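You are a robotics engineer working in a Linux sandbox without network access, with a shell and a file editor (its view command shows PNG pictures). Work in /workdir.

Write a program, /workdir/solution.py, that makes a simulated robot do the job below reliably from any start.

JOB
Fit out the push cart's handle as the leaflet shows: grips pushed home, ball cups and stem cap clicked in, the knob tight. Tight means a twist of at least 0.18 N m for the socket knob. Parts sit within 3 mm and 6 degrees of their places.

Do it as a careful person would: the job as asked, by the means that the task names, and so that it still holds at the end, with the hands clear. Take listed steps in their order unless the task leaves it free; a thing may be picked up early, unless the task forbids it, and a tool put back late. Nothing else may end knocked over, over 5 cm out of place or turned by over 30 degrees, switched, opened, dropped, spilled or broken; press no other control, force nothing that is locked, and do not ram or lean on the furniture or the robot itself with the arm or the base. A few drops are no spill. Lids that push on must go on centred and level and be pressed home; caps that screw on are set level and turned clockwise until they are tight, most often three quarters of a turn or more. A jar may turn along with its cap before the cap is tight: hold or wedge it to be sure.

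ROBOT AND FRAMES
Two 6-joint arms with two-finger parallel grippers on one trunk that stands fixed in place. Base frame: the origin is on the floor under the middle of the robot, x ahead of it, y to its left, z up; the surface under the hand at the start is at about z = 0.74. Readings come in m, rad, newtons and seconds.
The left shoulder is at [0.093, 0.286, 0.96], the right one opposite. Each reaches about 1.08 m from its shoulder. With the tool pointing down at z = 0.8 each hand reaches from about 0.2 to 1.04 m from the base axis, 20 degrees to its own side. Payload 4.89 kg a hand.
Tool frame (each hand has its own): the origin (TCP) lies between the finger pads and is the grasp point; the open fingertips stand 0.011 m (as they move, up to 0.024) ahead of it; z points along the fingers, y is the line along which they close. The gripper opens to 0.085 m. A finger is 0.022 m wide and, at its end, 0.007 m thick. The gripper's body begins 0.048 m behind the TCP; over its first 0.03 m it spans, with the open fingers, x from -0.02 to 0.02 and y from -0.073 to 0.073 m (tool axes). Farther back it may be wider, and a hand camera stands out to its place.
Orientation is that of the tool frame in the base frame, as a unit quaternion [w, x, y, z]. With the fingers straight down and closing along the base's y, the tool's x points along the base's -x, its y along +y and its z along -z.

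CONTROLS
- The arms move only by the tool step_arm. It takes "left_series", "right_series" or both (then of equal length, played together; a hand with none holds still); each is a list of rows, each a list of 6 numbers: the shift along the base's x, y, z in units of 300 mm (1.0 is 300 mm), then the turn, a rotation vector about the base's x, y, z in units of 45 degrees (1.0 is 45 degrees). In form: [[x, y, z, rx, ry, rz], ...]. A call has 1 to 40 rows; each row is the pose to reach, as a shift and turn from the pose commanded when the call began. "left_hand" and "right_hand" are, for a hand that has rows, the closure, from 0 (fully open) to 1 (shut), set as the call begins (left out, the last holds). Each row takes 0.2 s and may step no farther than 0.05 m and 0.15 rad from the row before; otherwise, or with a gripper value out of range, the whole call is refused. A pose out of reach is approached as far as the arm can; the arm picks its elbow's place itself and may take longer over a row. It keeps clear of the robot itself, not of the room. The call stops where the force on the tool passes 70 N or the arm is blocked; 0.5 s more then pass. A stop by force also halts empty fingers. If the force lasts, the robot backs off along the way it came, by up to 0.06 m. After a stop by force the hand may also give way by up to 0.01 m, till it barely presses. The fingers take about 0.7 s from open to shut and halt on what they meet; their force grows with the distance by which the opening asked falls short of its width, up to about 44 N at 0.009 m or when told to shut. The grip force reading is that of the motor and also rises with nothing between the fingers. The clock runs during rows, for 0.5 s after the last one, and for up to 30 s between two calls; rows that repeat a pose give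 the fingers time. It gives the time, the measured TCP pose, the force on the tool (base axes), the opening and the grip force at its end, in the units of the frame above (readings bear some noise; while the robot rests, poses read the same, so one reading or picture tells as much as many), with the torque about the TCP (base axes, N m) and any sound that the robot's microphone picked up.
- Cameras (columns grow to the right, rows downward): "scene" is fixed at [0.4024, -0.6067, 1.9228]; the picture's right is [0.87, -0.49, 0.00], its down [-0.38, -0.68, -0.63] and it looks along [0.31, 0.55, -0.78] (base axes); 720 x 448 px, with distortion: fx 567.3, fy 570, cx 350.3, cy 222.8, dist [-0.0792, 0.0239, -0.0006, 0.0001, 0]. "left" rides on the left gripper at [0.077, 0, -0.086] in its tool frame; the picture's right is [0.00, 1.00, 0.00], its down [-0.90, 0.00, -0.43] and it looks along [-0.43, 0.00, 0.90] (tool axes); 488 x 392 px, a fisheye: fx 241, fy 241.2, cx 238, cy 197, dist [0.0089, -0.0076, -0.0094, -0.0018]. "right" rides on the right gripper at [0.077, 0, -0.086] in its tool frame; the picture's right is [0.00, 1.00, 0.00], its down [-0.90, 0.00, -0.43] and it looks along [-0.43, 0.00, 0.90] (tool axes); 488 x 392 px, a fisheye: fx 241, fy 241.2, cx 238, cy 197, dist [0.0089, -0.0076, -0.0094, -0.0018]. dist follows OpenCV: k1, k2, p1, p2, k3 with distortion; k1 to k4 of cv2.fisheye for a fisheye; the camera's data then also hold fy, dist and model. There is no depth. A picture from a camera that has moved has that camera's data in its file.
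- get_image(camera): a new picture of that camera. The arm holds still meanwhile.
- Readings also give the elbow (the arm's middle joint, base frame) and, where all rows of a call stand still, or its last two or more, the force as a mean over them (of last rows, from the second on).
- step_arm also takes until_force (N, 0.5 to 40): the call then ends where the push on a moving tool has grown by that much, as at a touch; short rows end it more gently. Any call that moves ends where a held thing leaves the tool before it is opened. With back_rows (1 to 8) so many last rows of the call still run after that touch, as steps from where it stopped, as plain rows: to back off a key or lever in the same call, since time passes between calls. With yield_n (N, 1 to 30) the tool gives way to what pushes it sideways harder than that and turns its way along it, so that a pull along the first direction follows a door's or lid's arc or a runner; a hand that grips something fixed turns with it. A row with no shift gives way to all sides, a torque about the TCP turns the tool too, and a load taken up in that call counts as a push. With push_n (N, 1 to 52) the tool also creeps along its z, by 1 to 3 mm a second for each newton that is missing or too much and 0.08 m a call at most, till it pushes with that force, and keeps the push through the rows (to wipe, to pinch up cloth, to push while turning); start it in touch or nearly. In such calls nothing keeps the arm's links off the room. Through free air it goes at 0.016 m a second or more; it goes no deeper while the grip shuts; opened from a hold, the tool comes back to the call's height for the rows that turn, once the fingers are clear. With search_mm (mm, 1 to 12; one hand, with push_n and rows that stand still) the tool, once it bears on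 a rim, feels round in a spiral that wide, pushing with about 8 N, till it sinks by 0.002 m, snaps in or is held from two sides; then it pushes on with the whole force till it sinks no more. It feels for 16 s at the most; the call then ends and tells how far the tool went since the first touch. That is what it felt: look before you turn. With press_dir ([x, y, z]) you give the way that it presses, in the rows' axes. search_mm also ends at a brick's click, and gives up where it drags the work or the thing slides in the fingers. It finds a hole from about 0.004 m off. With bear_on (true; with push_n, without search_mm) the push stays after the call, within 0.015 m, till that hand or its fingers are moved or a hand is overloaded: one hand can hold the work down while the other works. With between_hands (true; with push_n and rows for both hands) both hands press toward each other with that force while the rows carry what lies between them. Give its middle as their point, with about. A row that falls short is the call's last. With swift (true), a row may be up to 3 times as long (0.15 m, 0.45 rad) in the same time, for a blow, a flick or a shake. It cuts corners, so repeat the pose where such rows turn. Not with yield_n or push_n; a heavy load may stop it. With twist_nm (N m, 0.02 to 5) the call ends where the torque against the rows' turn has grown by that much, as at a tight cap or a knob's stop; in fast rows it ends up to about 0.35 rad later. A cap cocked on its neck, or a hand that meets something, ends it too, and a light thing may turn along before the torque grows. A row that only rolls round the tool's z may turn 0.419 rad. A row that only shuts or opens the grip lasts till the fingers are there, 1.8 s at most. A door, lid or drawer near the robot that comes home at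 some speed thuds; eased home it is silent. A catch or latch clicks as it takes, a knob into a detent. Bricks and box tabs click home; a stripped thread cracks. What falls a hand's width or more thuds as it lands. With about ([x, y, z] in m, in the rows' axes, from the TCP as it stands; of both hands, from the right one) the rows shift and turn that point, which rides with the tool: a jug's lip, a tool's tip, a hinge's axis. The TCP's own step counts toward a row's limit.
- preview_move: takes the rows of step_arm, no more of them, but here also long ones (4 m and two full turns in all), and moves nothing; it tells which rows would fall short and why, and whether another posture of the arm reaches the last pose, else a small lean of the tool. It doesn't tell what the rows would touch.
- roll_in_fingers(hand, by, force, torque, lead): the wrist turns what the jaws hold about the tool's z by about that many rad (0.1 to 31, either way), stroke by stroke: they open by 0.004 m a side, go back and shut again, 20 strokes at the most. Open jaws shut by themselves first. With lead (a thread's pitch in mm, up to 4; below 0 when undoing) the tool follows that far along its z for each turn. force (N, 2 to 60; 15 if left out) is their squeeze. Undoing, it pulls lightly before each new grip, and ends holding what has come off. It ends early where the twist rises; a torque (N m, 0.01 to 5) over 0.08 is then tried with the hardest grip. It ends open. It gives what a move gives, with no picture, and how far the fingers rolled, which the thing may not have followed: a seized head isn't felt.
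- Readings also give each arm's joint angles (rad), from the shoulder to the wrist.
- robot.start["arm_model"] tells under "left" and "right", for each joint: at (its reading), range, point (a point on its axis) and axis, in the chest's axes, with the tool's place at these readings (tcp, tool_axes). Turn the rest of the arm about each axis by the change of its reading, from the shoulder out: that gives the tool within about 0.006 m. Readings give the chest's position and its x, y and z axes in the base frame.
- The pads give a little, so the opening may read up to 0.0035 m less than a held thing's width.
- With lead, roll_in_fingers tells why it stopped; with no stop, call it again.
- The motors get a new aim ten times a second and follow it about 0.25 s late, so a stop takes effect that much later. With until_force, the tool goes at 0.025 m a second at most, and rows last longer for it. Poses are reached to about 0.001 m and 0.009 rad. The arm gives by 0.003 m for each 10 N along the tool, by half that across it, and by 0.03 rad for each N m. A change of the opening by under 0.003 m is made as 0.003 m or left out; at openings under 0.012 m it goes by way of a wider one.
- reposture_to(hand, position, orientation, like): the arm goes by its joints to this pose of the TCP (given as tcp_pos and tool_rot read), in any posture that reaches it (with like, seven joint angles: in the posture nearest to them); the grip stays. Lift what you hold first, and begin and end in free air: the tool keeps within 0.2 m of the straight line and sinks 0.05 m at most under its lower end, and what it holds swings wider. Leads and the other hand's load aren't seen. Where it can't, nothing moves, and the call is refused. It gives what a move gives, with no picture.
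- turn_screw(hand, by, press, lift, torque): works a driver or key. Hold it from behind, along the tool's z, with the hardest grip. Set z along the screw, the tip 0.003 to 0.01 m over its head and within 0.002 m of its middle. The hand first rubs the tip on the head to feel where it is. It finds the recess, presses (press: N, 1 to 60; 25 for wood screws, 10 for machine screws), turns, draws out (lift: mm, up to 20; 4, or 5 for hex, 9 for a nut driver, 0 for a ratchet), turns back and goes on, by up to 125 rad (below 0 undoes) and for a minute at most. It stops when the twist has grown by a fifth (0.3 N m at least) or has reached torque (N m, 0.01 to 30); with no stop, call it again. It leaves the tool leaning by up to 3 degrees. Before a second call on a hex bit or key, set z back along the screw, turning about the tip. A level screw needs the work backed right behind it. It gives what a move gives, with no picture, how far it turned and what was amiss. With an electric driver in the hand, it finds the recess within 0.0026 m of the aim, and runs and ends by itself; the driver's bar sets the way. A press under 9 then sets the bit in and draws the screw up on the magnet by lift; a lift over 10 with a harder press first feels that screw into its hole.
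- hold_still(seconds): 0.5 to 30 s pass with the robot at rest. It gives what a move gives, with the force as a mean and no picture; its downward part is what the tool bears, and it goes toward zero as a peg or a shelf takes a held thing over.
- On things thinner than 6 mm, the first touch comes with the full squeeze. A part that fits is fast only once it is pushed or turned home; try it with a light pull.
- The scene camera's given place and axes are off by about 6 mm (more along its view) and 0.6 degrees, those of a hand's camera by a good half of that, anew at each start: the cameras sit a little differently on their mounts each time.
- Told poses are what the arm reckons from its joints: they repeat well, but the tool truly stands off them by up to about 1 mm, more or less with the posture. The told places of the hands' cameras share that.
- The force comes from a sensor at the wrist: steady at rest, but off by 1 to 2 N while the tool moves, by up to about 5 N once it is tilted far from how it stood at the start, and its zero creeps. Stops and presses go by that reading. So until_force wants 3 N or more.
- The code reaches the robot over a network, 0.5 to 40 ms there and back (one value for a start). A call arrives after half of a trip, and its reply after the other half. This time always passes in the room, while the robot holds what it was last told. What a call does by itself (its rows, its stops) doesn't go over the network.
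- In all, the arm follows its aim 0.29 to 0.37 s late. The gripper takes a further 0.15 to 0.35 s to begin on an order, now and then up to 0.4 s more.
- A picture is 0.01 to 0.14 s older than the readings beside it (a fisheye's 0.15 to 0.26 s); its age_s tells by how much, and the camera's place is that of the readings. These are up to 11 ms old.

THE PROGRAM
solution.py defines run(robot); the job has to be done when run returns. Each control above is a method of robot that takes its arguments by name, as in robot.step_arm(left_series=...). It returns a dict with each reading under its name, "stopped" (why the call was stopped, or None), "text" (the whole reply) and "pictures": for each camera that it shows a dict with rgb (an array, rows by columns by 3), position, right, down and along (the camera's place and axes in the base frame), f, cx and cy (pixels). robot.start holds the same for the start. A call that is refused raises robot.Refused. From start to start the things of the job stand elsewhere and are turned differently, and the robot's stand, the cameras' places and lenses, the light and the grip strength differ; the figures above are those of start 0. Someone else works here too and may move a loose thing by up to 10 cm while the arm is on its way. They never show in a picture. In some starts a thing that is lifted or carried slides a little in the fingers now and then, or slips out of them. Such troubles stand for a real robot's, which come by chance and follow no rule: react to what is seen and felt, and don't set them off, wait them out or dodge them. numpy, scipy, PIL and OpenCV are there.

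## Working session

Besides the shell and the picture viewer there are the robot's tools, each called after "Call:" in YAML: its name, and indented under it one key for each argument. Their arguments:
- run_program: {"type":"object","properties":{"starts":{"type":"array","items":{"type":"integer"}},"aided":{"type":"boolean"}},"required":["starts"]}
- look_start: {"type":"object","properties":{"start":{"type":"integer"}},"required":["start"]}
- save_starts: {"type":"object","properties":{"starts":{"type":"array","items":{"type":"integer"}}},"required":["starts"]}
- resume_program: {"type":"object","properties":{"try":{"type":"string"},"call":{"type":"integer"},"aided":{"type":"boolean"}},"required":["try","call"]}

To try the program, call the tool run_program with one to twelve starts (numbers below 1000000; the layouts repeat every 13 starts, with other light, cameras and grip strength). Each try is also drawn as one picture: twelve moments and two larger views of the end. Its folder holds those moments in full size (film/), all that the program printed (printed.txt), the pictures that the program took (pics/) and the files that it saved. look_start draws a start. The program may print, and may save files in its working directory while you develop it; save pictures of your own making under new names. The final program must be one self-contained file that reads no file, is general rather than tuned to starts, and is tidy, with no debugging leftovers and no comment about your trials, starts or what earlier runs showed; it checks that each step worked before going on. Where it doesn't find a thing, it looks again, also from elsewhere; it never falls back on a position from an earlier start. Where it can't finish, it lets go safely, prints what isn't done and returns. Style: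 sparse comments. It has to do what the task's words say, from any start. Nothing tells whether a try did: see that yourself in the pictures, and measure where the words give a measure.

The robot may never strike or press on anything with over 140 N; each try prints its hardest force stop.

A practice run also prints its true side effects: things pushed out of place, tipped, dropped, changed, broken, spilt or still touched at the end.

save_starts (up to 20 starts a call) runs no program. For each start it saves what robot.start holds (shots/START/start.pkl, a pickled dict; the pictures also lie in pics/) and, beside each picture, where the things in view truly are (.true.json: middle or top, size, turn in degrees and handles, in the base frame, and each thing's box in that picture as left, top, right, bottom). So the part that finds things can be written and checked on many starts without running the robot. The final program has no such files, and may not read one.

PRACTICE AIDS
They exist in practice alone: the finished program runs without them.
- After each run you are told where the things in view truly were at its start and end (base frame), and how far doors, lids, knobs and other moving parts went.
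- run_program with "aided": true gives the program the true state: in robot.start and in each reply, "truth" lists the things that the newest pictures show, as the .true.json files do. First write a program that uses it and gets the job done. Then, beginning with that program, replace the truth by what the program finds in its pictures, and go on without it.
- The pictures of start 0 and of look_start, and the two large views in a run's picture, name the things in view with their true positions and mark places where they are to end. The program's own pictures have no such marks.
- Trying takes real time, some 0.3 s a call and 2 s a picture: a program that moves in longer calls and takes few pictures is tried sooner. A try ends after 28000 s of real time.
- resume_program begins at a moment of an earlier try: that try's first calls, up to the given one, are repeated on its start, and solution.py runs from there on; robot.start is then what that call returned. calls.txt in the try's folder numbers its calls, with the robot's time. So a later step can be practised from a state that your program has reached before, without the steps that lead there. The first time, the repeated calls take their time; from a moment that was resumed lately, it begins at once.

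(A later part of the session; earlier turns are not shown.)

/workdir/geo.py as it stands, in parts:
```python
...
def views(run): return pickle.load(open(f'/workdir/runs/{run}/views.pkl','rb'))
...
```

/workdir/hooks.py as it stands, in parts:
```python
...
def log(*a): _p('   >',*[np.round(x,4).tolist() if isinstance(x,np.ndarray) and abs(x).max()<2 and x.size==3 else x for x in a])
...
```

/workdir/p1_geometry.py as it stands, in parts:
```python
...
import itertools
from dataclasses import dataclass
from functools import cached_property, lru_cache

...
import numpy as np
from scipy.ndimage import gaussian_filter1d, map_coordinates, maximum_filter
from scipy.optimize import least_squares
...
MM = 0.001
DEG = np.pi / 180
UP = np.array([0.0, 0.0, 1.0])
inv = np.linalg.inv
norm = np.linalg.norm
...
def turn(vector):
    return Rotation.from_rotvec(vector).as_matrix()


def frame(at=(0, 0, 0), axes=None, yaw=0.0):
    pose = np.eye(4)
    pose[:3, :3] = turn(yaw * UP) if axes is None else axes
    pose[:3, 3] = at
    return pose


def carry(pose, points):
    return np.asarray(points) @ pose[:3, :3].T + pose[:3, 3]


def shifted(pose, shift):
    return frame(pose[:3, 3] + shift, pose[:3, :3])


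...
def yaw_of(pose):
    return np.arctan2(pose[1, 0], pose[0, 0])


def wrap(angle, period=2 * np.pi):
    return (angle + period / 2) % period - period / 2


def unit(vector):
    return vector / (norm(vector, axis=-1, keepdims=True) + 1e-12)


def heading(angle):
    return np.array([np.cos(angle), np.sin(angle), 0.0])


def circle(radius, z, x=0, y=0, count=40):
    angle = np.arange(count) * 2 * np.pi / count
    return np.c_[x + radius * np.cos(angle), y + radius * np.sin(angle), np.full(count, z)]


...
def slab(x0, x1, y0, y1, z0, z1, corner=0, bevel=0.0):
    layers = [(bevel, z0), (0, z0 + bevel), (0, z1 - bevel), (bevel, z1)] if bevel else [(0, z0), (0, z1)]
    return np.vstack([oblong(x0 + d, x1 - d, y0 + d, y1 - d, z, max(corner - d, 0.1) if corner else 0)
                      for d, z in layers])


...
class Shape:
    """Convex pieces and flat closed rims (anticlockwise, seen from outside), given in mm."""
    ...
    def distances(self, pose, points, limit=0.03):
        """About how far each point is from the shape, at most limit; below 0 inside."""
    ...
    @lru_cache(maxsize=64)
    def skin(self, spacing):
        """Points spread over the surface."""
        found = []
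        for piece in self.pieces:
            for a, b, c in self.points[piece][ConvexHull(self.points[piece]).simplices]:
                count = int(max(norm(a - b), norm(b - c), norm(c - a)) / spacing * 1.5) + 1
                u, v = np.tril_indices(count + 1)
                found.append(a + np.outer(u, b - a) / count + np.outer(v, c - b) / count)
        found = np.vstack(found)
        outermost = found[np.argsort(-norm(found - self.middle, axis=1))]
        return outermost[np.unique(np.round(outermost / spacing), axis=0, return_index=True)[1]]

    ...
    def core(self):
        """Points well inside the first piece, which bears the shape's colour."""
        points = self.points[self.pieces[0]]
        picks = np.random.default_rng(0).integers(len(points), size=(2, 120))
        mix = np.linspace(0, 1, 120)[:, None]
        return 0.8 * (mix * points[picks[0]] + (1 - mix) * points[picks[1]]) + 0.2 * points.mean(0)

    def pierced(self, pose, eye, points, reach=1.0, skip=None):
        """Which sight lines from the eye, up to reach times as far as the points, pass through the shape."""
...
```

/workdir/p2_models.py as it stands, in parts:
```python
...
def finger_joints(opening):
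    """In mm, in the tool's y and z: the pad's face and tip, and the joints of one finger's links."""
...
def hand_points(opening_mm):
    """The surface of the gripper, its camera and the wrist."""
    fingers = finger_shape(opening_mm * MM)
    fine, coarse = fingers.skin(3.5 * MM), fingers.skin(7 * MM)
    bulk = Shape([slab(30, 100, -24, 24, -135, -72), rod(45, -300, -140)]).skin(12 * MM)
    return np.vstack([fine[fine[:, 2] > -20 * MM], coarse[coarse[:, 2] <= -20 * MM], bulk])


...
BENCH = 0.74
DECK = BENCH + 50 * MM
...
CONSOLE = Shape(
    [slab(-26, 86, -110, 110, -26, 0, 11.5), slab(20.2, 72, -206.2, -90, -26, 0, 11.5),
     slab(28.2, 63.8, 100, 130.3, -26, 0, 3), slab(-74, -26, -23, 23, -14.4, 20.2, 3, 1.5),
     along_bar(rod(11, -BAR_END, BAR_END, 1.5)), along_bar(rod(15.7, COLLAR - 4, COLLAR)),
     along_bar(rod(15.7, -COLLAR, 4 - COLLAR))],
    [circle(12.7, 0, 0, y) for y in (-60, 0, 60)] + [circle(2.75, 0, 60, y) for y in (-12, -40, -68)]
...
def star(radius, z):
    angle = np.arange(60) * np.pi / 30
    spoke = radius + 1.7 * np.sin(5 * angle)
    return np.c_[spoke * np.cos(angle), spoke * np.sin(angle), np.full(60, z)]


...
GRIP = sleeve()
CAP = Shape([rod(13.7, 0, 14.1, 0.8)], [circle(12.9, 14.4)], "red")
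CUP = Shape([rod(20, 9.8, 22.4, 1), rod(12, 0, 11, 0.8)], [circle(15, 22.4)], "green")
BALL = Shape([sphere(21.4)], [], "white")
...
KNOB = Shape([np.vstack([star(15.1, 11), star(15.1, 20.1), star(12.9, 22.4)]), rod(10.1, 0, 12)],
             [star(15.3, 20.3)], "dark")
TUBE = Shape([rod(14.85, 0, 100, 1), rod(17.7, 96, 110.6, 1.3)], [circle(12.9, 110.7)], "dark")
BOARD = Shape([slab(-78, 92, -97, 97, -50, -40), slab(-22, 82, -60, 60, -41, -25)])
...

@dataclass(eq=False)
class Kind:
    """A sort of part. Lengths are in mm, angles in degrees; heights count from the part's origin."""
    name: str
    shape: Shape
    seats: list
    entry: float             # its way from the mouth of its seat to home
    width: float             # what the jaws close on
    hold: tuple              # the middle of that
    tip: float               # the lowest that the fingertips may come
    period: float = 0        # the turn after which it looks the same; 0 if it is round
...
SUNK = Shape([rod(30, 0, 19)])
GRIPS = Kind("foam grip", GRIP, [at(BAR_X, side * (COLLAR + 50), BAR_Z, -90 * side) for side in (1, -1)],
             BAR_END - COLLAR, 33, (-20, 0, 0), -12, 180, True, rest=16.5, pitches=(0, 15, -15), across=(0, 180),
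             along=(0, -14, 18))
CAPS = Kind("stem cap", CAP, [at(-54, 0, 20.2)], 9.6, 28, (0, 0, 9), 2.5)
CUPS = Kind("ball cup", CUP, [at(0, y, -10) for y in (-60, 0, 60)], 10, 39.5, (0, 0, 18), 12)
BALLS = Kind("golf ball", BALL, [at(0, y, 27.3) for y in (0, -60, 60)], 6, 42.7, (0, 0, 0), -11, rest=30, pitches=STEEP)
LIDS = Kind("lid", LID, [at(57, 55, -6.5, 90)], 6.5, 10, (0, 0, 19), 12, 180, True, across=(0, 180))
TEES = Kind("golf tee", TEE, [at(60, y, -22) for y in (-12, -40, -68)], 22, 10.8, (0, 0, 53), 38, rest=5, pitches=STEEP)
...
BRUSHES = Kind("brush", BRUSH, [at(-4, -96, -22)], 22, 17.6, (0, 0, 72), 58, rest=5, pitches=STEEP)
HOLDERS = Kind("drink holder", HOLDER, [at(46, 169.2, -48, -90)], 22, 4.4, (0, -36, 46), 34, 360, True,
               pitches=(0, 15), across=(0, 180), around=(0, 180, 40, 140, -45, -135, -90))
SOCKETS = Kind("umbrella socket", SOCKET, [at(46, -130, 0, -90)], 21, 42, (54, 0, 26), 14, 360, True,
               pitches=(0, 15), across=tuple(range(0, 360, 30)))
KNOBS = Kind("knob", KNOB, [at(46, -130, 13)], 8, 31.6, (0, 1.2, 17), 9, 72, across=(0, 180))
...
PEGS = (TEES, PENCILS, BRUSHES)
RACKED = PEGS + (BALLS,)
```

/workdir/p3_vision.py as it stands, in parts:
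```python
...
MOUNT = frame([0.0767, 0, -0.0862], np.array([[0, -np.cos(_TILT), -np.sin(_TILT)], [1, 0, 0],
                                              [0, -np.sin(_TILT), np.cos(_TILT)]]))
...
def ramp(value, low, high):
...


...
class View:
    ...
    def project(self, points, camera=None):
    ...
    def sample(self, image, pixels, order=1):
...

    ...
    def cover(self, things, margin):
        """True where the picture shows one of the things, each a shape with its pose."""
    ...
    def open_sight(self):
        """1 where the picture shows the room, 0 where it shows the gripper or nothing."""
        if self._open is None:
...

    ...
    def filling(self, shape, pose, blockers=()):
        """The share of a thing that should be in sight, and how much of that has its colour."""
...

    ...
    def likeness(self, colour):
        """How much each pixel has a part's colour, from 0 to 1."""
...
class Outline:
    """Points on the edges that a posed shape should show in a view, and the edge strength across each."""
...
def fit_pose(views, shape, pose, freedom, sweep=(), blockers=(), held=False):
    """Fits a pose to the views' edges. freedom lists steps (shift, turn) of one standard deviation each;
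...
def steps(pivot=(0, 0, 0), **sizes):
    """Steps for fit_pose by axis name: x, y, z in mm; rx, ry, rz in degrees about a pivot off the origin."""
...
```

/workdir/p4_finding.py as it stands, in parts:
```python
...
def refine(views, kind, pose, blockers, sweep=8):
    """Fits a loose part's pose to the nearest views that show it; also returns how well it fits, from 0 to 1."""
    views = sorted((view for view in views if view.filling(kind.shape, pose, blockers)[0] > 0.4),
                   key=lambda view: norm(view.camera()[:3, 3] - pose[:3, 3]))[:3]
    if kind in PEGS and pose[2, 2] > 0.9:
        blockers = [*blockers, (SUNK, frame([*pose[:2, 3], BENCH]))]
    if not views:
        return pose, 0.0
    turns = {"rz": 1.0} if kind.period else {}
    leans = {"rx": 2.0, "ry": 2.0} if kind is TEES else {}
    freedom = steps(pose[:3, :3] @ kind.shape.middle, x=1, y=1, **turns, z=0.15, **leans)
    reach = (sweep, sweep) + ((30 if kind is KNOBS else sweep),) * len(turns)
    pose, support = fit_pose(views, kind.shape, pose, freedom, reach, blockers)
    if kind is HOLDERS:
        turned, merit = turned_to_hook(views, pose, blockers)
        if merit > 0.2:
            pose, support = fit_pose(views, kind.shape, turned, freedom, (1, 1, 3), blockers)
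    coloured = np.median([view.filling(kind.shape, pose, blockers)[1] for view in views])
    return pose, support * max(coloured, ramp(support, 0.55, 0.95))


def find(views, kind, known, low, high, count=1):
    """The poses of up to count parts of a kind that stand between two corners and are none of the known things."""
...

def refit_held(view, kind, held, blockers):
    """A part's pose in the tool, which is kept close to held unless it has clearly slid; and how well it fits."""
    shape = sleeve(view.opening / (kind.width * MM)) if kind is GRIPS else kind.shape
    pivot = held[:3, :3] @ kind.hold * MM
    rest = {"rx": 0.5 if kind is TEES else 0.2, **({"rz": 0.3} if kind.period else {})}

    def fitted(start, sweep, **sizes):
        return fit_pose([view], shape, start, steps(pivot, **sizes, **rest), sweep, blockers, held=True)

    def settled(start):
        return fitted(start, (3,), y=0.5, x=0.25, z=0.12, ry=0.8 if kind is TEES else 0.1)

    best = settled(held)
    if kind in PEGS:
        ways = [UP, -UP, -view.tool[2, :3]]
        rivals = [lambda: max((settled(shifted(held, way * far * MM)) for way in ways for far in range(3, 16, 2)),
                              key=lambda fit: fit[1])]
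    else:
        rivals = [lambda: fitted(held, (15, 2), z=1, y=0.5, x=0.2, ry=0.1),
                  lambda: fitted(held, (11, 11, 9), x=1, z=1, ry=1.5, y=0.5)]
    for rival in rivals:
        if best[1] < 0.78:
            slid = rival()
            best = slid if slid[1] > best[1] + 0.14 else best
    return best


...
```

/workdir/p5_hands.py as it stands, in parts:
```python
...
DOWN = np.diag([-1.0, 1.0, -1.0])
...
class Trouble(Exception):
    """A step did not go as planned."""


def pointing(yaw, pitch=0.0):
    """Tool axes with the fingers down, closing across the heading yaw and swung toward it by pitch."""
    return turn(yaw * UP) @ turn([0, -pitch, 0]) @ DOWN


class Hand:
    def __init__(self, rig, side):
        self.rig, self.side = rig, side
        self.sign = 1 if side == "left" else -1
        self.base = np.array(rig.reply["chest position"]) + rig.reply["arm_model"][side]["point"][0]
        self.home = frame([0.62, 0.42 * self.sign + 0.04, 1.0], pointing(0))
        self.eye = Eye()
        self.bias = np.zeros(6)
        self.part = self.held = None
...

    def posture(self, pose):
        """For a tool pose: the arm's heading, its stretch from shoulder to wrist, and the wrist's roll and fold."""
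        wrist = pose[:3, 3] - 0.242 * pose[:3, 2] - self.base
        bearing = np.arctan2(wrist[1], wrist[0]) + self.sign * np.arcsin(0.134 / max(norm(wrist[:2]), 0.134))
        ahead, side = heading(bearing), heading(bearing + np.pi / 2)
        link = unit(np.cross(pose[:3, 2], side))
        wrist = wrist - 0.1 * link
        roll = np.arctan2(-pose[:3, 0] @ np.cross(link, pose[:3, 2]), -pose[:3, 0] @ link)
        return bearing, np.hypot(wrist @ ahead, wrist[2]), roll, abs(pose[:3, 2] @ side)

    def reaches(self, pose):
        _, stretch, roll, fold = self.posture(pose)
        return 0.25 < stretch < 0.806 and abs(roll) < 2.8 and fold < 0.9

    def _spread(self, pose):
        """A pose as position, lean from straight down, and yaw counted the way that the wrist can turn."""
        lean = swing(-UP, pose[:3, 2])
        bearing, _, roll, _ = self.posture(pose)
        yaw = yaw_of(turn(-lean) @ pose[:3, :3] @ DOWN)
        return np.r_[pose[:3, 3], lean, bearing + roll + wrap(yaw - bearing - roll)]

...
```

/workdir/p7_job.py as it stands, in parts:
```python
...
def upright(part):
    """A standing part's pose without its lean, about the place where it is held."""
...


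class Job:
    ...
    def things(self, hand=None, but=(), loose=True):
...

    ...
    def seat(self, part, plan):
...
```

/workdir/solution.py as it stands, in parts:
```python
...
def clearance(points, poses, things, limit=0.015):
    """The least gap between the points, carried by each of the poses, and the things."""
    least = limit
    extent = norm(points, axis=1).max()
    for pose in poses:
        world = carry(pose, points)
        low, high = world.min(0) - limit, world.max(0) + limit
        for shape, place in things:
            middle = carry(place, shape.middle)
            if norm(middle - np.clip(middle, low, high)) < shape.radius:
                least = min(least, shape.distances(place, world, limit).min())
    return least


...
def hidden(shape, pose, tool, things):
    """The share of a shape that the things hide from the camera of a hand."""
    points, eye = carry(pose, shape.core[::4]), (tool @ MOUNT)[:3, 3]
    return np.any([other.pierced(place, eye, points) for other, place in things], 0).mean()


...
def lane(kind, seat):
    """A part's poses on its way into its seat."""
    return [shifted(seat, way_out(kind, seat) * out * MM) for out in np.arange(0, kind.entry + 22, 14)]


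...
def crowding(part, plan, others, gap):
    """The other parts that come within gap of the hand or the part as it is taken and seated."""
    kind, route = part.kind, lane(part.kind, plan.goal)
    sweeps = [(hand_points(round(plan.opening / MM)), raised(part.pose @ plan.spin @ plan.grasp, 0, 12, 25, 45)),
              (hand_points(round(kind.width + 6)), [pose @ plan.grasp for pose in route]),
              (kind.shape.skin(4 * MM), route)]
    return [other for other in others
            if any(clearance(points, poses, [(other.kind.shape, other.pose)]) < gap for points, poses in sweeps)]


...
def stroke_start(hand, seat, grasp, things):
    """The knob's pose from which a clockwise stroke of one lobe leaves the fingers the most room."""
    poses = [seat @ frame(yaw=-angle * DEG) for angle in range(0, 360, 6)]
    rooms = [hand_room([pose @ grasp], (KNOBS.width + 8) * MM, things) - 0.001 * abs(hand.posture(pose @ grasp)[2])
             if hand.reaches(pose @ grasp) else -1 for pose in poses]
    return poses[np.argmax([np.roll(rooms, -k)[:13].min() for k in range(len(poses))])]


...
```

View /workdir/v/a.png

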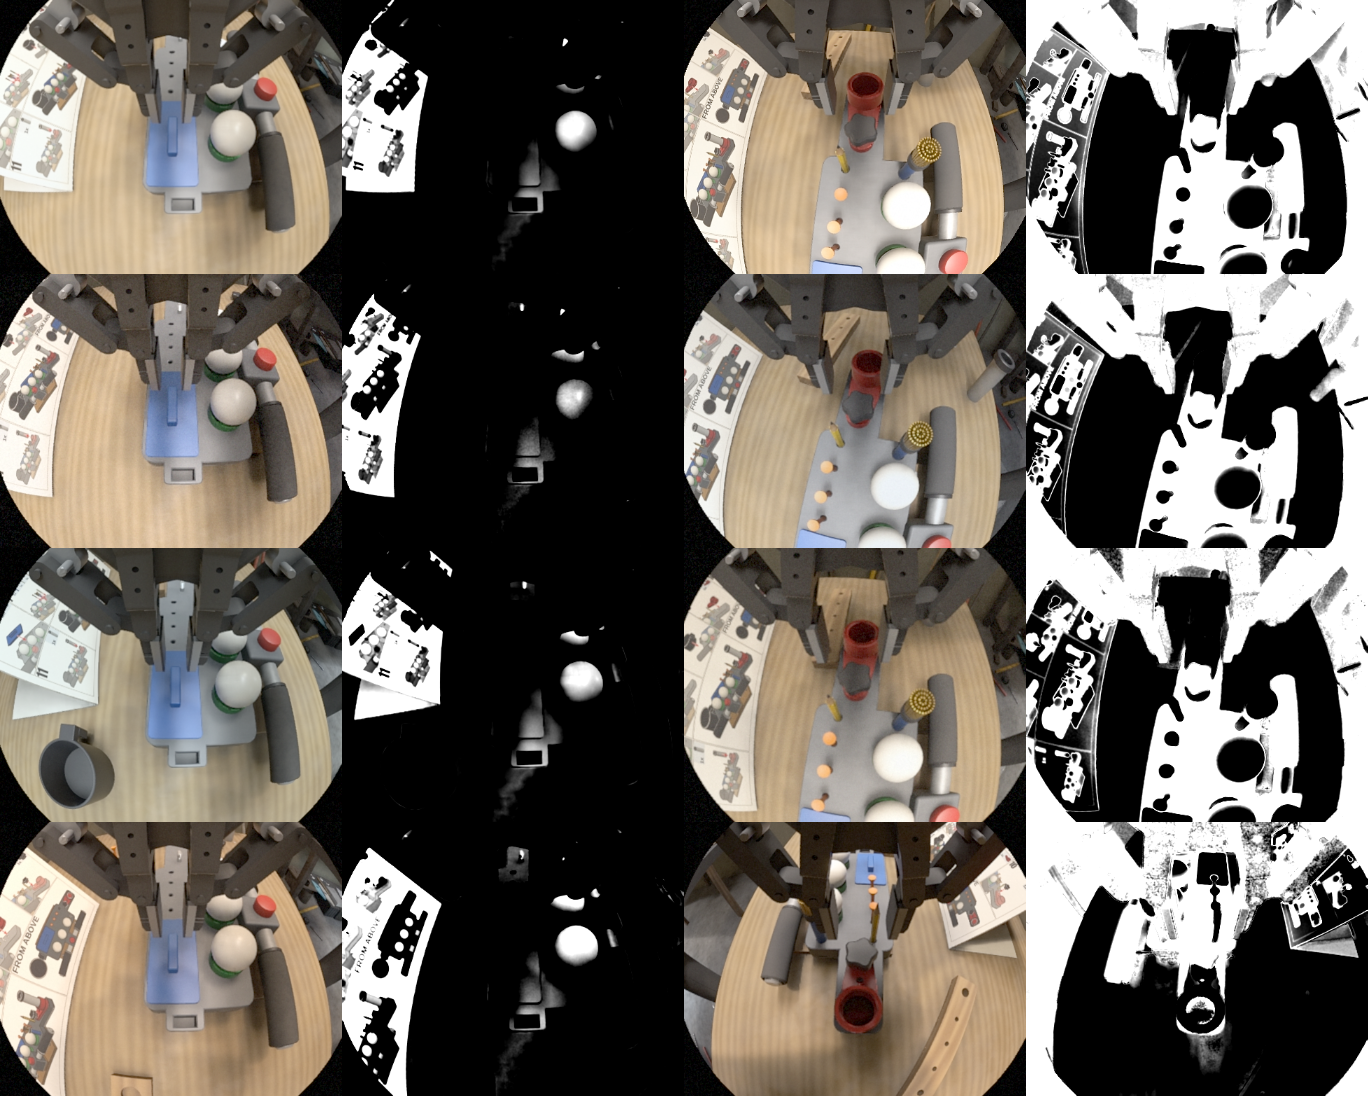

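```bash
cd /workdir && mkdir -p old && cp p*.py hooks.py old/ && python3 - <<'E'
import re
def sub(f,a,b,n=1):
    s=open(f).read(); assert s.count(a)>=1,(f,a); open(f,'w').write(s.replace(a,b) if n==0 else s.replace(a,b,n))
# geometry
sub('p1_geometry.py','from dataclasses import dataclass\n','from dataclasses import dataclass, field\n')
sub('p1_geometry.py','gaussian_filter1d, map_coordinates, maximum_filter','gaussian_filter, gaussian_filter1d, map_coordinates, maximum_filter')
sub('p1_geometry.py','''    def skin(self, spacing):
        """Points spread over the surface."""
        found = []
        for piece in self.pieces:''','''    def skin(self, spacing, pieces=None):
        """Points spread over the surface, or over that of the first so many pieces."""
        found = []
        for piece in self.pieces[:pieces]:''')
# models
sub('p2_models.py','[circle(12.9, 14.4)], "red")','[circle(12.9, 14.4), circle(4.8, 0)[::-1]], "red")')
sub('p2_models.py','[circle(15, 22.4)], "green")','[circle(15, 22.4), circle(11.5, 0)[::-1]], "green")')
sub('p2_models.py','[star(15.3, 20.3)], "dark")','[star(15.3, 20.3), circle(9.8, 0)[::-1]], "dark")')
sub('p2_models.py','''STUDS = ''','''BENCHTOP = (Shape([slab(400, 1500, -800, 1200, -50, 0)]), frame(BENCH * UP))
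STUDS = ''')
sub('p2_models.py','''RACKED = PEGS + (BALLS,)''','''RACKED = PEGS + (BALLS,)
SQUAT = (CAPS, CUPS, SOCKETS, KNOBS)''')
# hands
sub('p5_hands.py','''    """A step did not go as planned."""
''','''    """A step did not go as planned."""


class DeadEnd(Exception):
    """Trying again will not help."""
''')
sub('p5_hands.py','''    def posture(self, pose):
        """For a tool pose: the arm's heading, its stretch from shoulder to wrist, and the wrist's roll and fold."""
        wrist = pose[:3, 3] - 0.242 * pose[:3, 2] - self.base
        bearing = np.arctan2(wrist[1], wrist[0]) + self.sign * np.arcsin(0.134 / max(norm(wrist[:2]), 0.134))
        ahead, side = heading(bearing), heading(bearing + np.pi / 2)
        link = unit(np.cross(pose[:3, 2], side))
        wrist = wrist - 0.1 * link
        roll = np.arctan2(-pose[:3, 0] @ np.cross(link, pose[:3, 2]), -pose[:3, 0] @ link)
        return bearing, np.hypot(wrist @ ahead, wrist[2]), roll, abs(pose[:3, 2] @ side)

    def reaches(self, pose):
        _, stretch, roll, fold = self.posture(pose)
        return 0.25 < stretch < 0.806 and abs(roll) < 2.8 and fold < 0.9
''','''    def posture(self, pose):
        wrist = pose[:3, 3] - 0.242 * pose[:3, 2] - self.base
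        bearing = np.arctan2(wrist[1], wrist[0]) + self.sign * np.arcsin(0.134 / max(norm(wrist[:2]), 0.134))
        side = heading(bearing + np.pi / 2)
        link = unit(np.cross(pose[:3, 2], side))
        joints = wrist + np.array([0 * link, -0.1 * link] + [self.sign * out * side - 0.1 * link for out in (0.067, 0.134)])
        roll = np.arctan2(-pose[:3, 0] @ np.cross(link, pose[:3, 2]), -pose[:3, 0] @ link)
        return Posture(bearing, norm(joints[-1]), roll, abs(pose[:3, 2] @ side), self.base + joints)

    def reaches(self, pose):
        posture = self.posture(pose)
        return 0.25 < posture.stretch < 0.803 and abs(posture.roll) < 2.8 and posture.fold < 0.9
''')
sub('p5_hands.py','''class Hand:''','''@dataclass
class Posture:
    bearing: float           # of the arm's plane
    stretch: float           # from the shoulder to the wrist
    roll: float
    fold: float              # 1 where the wrist's axes line up
    joints: np.ndarray       # points in the wrist's housings


class Hand:''')
sub('p5_hands.py','''        bearing, _, roll, _ = self.posture(pose)
        yaw = yaw_of(turn(-lean) @ pose[:3, :3] @ DOWN)
        return np.r_[pose[:3, 3], lean, bearing + roll + wrap(yaw - bearing - roll)]''','''        posture = self.posture(pose)
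        wound = posture.bearing + posture.roll
        return np.r_[pose[:3, 3], lean, wound + wrap(yaw_of(turn(-lean) @ pose[:3, :3] @ DOWN) - wound)]''')
# finding
sub('p4_finding.py','''    turns = {"rz": 1.0} if kind.period else {}
    leans = {"rx": 2.0, "ry": 2.0} if kind is TEES else {}''','''    standing = pose[2, 2] > 0.95
    turns = {"rz": 1.0} if kind.period or not standing else {}
    leans = {"rx": 2.0, "ry": 2.0} if kind is TEES and standing else {}''')
sub('p4_finding.py','''    if kind is HOLDERS:
        turned''','''    if kind is HOLDERS and standing:
        turned''')
sub('p4_finding.py','''def refit_held(''','''def occupancy(views, colour, known, low, high, cell):
    """A grid over a box: how well the views agree that something new of that colour fills each cell."""
    grid = np.stack(np.meshgrid(*map(np.arange, low, high, [cell] * 3), indexing="ij"), -1)
    total = weight = 0
    for view in views:
        like = view.likeness(colour) * ~view.cover([thing for thing in known if thing[0].colour == colour], 1)
        console = view.cover([thing for thing in known if thing[0] in (CONSOLE, BOARD)], 2)
        if colour == "dark" and console.any():
            deck = np.percentile(view.light[console], 70)
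            like = like * np.where(console, ramp(view.light, deck - 0.3, deck - 0.55), 1)
        pixels = view.project(grid)
        seen = view.sample(view.open_sight(), pixels, 0)
        total, weight = total + seen * view.sample(gaussian_filter(like, 1), pixels), weight + seen
    return total / np.maximum(weight, 2)


def outside(points, things, depth):
    return np.min([shape.distances(pose, points) for shape, pose in things], 0) > -depth


def blotches(views, kind, known, low, high):
    """Places in the air over the bench where the views show the part's colour, the likeliest first."""
    cell, low = 3 * MM, np.r_[low, BENCH]
    filled = occupancy(views, kind.shape.colour, known, low, np.r_[high, DECK + 0.06], cell)
    filled = gaussian_filter(filled ** 3, max(kind.width / 15, 1), mode="constant")
    peaks = np.argwhere((filled == maximum_filter(filled, 15)) & (filled > 0.03))
    places = low + cell * peaks[np.argsort(-filled[tuple(peaks.T)])]
    return list(places[outside(places, known, 2 * MM if kind is not BALLS else 0.02)])


def tumbled(views, kind, known, place):
    """Rough poses, in any attitude, in which a part near a place fills out its colour in the views."""
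    shape, cell, count = kind.shape, 1.5 * MM, 80
    low, high = place - shape.radius - 0.025, place + shape.radius + 0.025
    low[2] = BENCH - cell
    filled = occupancy(views, shape.colour, known, low, high, cell)
    random = np.random.default_rng(0)
    points = random.permutation(shape.skin(2 * MM, 1 if kind is BRUSHES else None))[:150]
    middle = points.mean(0)
    axes, places = Rotation.random(count, random_state=0).as_matrix(), np.tile(place, (count, 1))
    for spread in np.geomspace(1, 0.04, 26):
        jolts = random.normal(size=(count, 24, 6)) * np.repeat([8 * MM, 25 * DEG], 3) * spread
        jolts[:, 0] = 0
        axes = turn(jolts[..., 3:].reshape(-1, 3)).reshape(count, -1, 3, 3) @ axes[:, None]
        places = places[:, None] + jolts[..., :3]
        world = places[:, :, None] + (points - middle) @ axes.swapaxes(2, 3)
        scores = map_coordinates(filled, np.moveaxis((world - low) / cell, -1, 0), order=1).mean(-1)
        axes, places, scores = (column[np.arange(count), scores.argmax(1)] for column in (axes, places, scores))
    found, axis = [], 0 if kind is GRIPS else 2
    for k in np.argsort(-scores):
        if all(axes[k][:, axis] @ other[:3, axis] < 0.96 or kind.keyed and axes[k][:, 0] @ other[:3, 0] < 0.9 for other in found):
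            found.append(frame(places[k] - axes[k] @ middle, axes[k]))
    return found[:1 if kind is BALLS else 6]


def levelled(kind, pose):
    """The same pose, labelled so that a part that looks the same either way up counts as upright."""
    if kind is BALLS:
        return frame(pose[:3, 3])
    if kind is GRIPS:
        side = unit(np.cross(UP, pose[:3, 0]))
        return frame(pose[:3, 3], np.c_[pose[:3, 0], side, np.cross(pose[:3, 0], side)])
    return pose


def fit_anyhow(views, kind, known, place):
    """The pose of a part that stands or lies near a place, from close views; None if it is not there."""
    poses = find(views, kind, known, place[:2] - 0.04, place[:2] + 0.04)
    merits = [1.1] * len(poses)
    for pose in tumbled(views, kind, known, place):
        freedom = steps(pose[:3, :3] @ kind.shape.middle, x=1, y=1, z=1, rx=3, ry=3, rz=3)
        for sweep in ((2.5, 2.5, 2.5), (1, 1, 1)):
            pose, _ = fit_pose(views, kind.shape, pose, freedom, sweep, known)
        poses.append(levelled(kind, pose))
        merits.append(1.0)
    best = (0, None)
    for pose, merit in zip(poses, merits):
        blockers = known + [(SUNK, frame([*pose[:2, 3], BENCH]))] * bool(kind in PEGS and pose[2, 2] > 0.9)
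        _, support = fit_pose(views, kind.shape, pose, steps(x=0.1, y=0.1, z=0.1), (), blockers)
        coloured = np.median([view.filling(kind.shape, pose, blockers)[1] for view in views])
        length = sum(len(Outline(view, kind.shape, pose, blockers).pixels) for view in views)
        merit *= (support - 0.4) * length * min(coloured + 0.3, 1)
        log("  anyhow", carry(pose, kind.shape.middle), round(np.degrees(np.arccos(np.clip(pose[2, 2], -1, 1)))), round(support, 2), round(coloured, 2), length, round(merit))
        if support > 0.5 and coloured > 0.4 and merit > best[0]:
            best = (merit, pose)
    return best[1]


def refit_held(''')
E
cat > p6_plan.py <<'E'


# ---------------------------------------------------------------- planning

ROOMY, TIGHT = 7 * MM, 1.5 * MM


@dataclass(eq=False)
class Part:
    kind: Kind
    pose: np.ndarray
    lost: bool = False       # its pose is only where it was last known
    strayed: bool = False    # it has had to be found again
    seated: bool = False
    failures: list = field(default_factory=list)    # grasps that did not work

    @property
    def fallen(self):
        return self.pose[2, 2] < 0.87

    @property
    def middle(self):
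        return carry(self.pose, self.kind.shape.middle)


@dataclass
class Plan:
    hand: Hand
    grasp: np.ndarray        # the tool in the part's frame
    spin: np.ndarray         # relabels the part's pose by one of its symmetries
    goal: np.ndarray
    opening: float
    room: float
    cost: float


def clearance(points, poses, things, limit=0.015):
    """The least gap between the points, carried by each of the poses, and the things."""
    least = limit
    for pose in poses:
        world = carry(pose, points)
        low, high = world.min(0) - limit, world.max(0) + limit
        for shape, place in things:
            middle = carry(place, shape.middle)
            if norm(middle - np.clip(middle, low, high)) < shape.radius:
                least = min(least, shape.distances(place, world, limit).min())
    return least


def wrist_room(hand, poses, things):
    joints = np.vstack([hand.posture(pose).joints for pose in poses])
    return clearance(joints, [np.eye(4)], things + [BENCHTOP], 0.1) - 0.068


def hand_room(hand, poses, opening, things):
    """How far the arm keeps off the things; the fingertips may come closer to the bench."""
    points = hand_points(round(opening / MM))
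    floor = min((points @ pose[2, :3]).min() + pose[2, 3] for pose in poses) - BENCH
    room = min(6 * floor - 3 * MM, wrist_room(hand, poses[:1], things))
    return room if room < TIGHT else min(room, clearance(points, poses, things))


def hidden(shape, pose, tool, things):
    """The share of a shape that the things hide from the camera of a hand."""
    points, eye = carry(pose, shape.core[::4]), (tool @ MOUNT)[:3, 3]
    return np.any([other.pierced(place, eye, points) for other, place in things], 0).mean()


def raised(pose, *heights):
    return [shifted(pose, height * MM * UP) for height in heights]


def spins(period):
    return [frame(yaw=angle * DEG) for angle in range(0, 360, period or 15)]


def standing_grasps(kind, seating):
    """The tool's poses in a part's frame, each with a cost. Shallow ones will do to move it aside."""
    ahead = finger_joints(kind.width * MM)[1]
    pitches = (0,) if seating and kind is KNOBS else kind.pitches
    alongs = kind.along + (6, -6) * (not seating and kind in (CAPS, CUPS, KNOBS))
    for pitch, across, around, along, shallow in itertools.product(pitches, kind.across, kind.around, alongs,
                                                                   (0,) if seating else (0, 3.5, 6.5)):
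        axes = pointing(across * DEG, pitch * DEG)
        beyond = (kind.hold[2] - kind.tip - shallow - 11 * abs(np.sin(pitch * DEG))) / np.cos(pitch * DEG)
        point = np.add(kind.hold, [along, 0, 0]) + (beyond - ahead) * axes[:, 2]
        cost = abs(pitch) / 30 + 0.1 * kind.around.index(around) + 0.3 * alongs.index(along) + 0.15 * shallow
        yield frame(yaw=around * DEG) @ frame(point * MM, axes), cost + 0.6 * abs(np.cos(across * DEG)) * (kind is SOCKETS)


def fallen_grasps(part):
    """The same for a part on its side or its head: slanting grasps, with which it can be turned up."""
    kind, pose = part.kind, part.pose
    ahead = finger_joints(kind.width * MM)[1] * MM
    hold = np.array(kind.hold) * MM
    floor = carry(pose, kind.shape.points)[:, 2].min() + 2 * MM
    bearing = np.arctan2(pose[1, 2], pose[0, 2])
    for yaw, pitch in itertools.product(range(0, 360, 30 if pose[2, 2] < -0.97 else 180), range(-45, 61, 5)):
        axes = pointing(bearing + yaw * DEG, pitch * DEG)
        slant = np.arccos(-axes[:, 2] @ pose[:3, 2]) / DEG
        if slant < (36 if kind is HOLDERS else 61) and kind is not LIDS or 90 < slant < 136 and kind in SQUAT:
            tool = frame(carry(pose, hold * [1, 0, 1]) + hold[1] * axes[:, 1] + (8 * MM - ahead) * axes[:, 2], axes)
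            tips = np.array([[11 * MM, 0, ahead], [-11 * MM, 0, ahead]])
            if slant < 90:
                tool = shifted(tool, max(kind.tip * MM - carry(inv(pose) @ tool, tips)[:, 2].min(), 0) * pose[:3, 2])
            tool = shifted(tool, max(floor - carry(tool, tips)[:, 2].min(), 0) * UP)
            yield inv(pose) @ tool, (pitch / 50) ** 2 + (abs(slant - 90 * (slant > 90)) / 50) ** 2 + 2 * (slant > 90)


def symmetries(part, seating):
    """Ways to relabel a part's pose before it is taken, each with a cost."""
    if part.fallen:
        return [(np.eye(4), 0)]
    rolls = (0, 12, -12, 20, -20) if part.kind is GRIPS and not seating else (0,)
    period = 12 if part.kind is KNOBS and not seating else part.kind.period
    return [(spin @ frame(axes=turn([roll * DEG, 0, 0])), abs(roll) / 40 + 0.5 * (period == 12 and k % 3 > 0))
            for k, spin in enumerate(spins(period)) for roll in rolls]


def placings(kind, goal, grasp, seating):
    """Poses that will do for a goal, each with a cost. On the bench, a part is laid down if it cannot be stood."""
    if seating:
        return [(goal @ spin, 0) for spin in spins(360 if kind.keyed else 0)]
    lying = kind in PEGS or grasp[2, 2] > 0
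    tilts = [turn(side * np.pi / 2 * grasp[:3, 1]) for side in (1, -1)] if lying else [np.eye(3)]
    turned = [(spin[:3, :3] @ goal[:3, :3] @ tilt, spin) for spin in spins(0) for tilt in tilts]
    return [(frame([*(goal[:3, 3] - axes @ kind.shape.middle)[:2], BENCH - (kind.shape.points @ axes[2]).min()], axes),
             0.5 * kind.keyed * abs(wrap(yaw_of(spin), (kind.period or 1) * DEG))) for axes, spin in turned]


def way_out(kind, seat):
    return -seat[:3, 0] if kind is GRIPS else UP


def lane(kind, seat):
    """A part's poses on its way into its seat."""
    return [shifted(seat, way_out(kind, seat) * out * MM) for out in np.arange(0, kind.entry + 22, 14)]


def best_of(hand, options, room_of):
    """Of triples of a cost, a label and tool poses, the one that the hand reaches most easily and with room."""
    ranked = []
    for cost, label, poses in options:
        if all(map(hand.reaches, poses[:1] + raised(poses[-1], 0, 70))):
            posture = hand.posture(poses[-1])
            ranked.append((cost + 0.25 * abs(posture.roll) + 10 * max(posture.stretch - 0.76, 0), label, poses))
    best = (np.inf, None, -np.inf)
    for cost, label, poses in sorted(ranked, key=lambda entry: entry[0]):
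        if cost < best[0]:
            room = room_of(label, poses)
            cost += 300 * max(ROOMY - room, 0)
            if room > TIGHT and cost < best[0]:
                best = (cost, label, room)
    return best


def plan_moves(hands, part, places, things, seating):
    """The best way to take a part to each place that it can be taken to; a place is a goal for each hand."""
    kind, width = part.kind, part.kind.width * MM
    holder = [hand for hand in hands if hand.part is part]
    grasps = [(inv(holder[0].held), 0)] if holder else sorted(
        fallen_grasps(part) if part.fallen else standing_grasps(kind, seating), key=lambda entry: entry[1])
    upstanding = [(shape, pose) for shape, pose in things if shape.colour]

    @lru_cache(maxsize=None)
    def best_take(hand, index):
        def room_of(label, poses):
            room = hand_room(hand, raised(poses[0], 0, 12, 25, 45), label[1], things) - (label[1] < width + 0.01) * MM
            unseen = room > 2 * TIGHT and hidden(kind.shape, part.pose, *raised(poses[0], 35), upstanding) > 0.3
            return 2 * TIGHT if unseen else room

        grasp, options = grasps[index][0], []
        for spin, cost in symmetries(part, seating):
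            cost += sum(abs(spin @ grasp - failure).max() < 0.01 for failure in part.failures)
            options += [(cost, (spin, width + spare * MM), [part.pose @ spin @ grasp]) for spare in (16, 8)]
            options += [(cost + 0.5, (spin, width + 5 * MM), options[-1][2])] * (not seating)
        return (0, (np.eye(4), width), ROOMY) if holder else best_of(hand, options, room_of)

    def best_put(hand, grasp, goal):
        def room_of(_, poses):
            return hand_room(hand, poses + raised(poses[-1], 20, 45) + raised(poses[0], 20), width + 6 * MM, things)

        return best_of(hand, [(cost, pose, [step @ grasp for step in (lane(kind, pose) if seating else [pose])])
                              for pose, cost in placings(kind, goal, grasp, seating)], room_of)

    for goals in places:
        best = None
        for (index, (grasp, cost)), hand in itertools.product(enumerate(grasps), holder or hands):
            if best and best.cost <= cost:
                break
            take_cost, take, room = best_take(hand, index)
            if take and (best is None or cost + take_cost < best.cost):
                put_cost, goal, _ = best_put(hand, grasp, goals[hand])
                if goal is not None and (best is None or cost + take_cost + put_cost < best.cost):
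                    best = Plan(hand, grasp, take[0], goal, take[1], room, cost + take_cost + put_cost)
        if best:
            yield best


def crowding(part, plan, others, gap):
    """The other parts that come within gap of the hand or the part as it is taken and seated."""
    kind, route = part.kind, lane(part.kind, plan.goal)
    sweeps = [(hand_points(round(plan.opening / MM)), raised(part.pose @ plan.spin @ plan.grasp, 0, 12, 25, 45)),
              (hand_points(round(kind.width + 6)), [pose @ plan.grasp for pose in route]),
              (kind.shape.skin(4 * MM), route)]
    return [other for other in others
            if any(clearance(points, poses, [(other.kind.shape, other.pose)]) < gap for points, poses in sweeps)]


def way_clear(hand, part, things):
    """The level shift that draws a held part out from under whatever overhangs it."""
    skin = part.kind.shape.skin(4 * MM)
    needed = min(clearance(skin, [part.pose], things) - 0.5 * MM, TIGHT)

    def overhead(shift):
        return clearance(skin, raised(shifted(part.pose, shift), 6, 14, 22, 32, 45), things)

    if overhead(np.zeros(3)) > needed:
        return np.zeros(3)
    for far, angle in itertools.product(range(10, 91, 10), range(0, 360, 20)):
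        path = [heading(angle * DEG) * gone * MM + 2 * MM * UP for gone in range(5, far + 1, 5)]
        if overhead(path[-1]) > 4 * MM and clearance(skin, [shifted(part.pose, gone) for gone in path], things) > needed \
                and hand_room(hand, [shifted(hand.tool, gone) for gone in path], hand.width, things) > TIGHT:
            return path[-1]
    return np.zeros(3)


def stroke_start(hand, seat, grasp, things):
    """The knob's pose from which a clockwise stroke of one lobe leaves the fingers the most room."""
    poses = [seat @ frame(yaw=-angle * DEG) for angle in range(0, 360, 6)]
    rooms = [hand_room(hand, [tool], (KNOBS.width + 8) * MM, things) - 0.001 * abs(hand.posture(tool).roll)
             if hand.reaches(tool) else -1 for tool in (pose @ grasp for pose in poses)]
    return poses[np.argmax([np.roll(rooms, -k)[:13].min() for k in range(len(poses))])]
E
```

```text
(no output)
```

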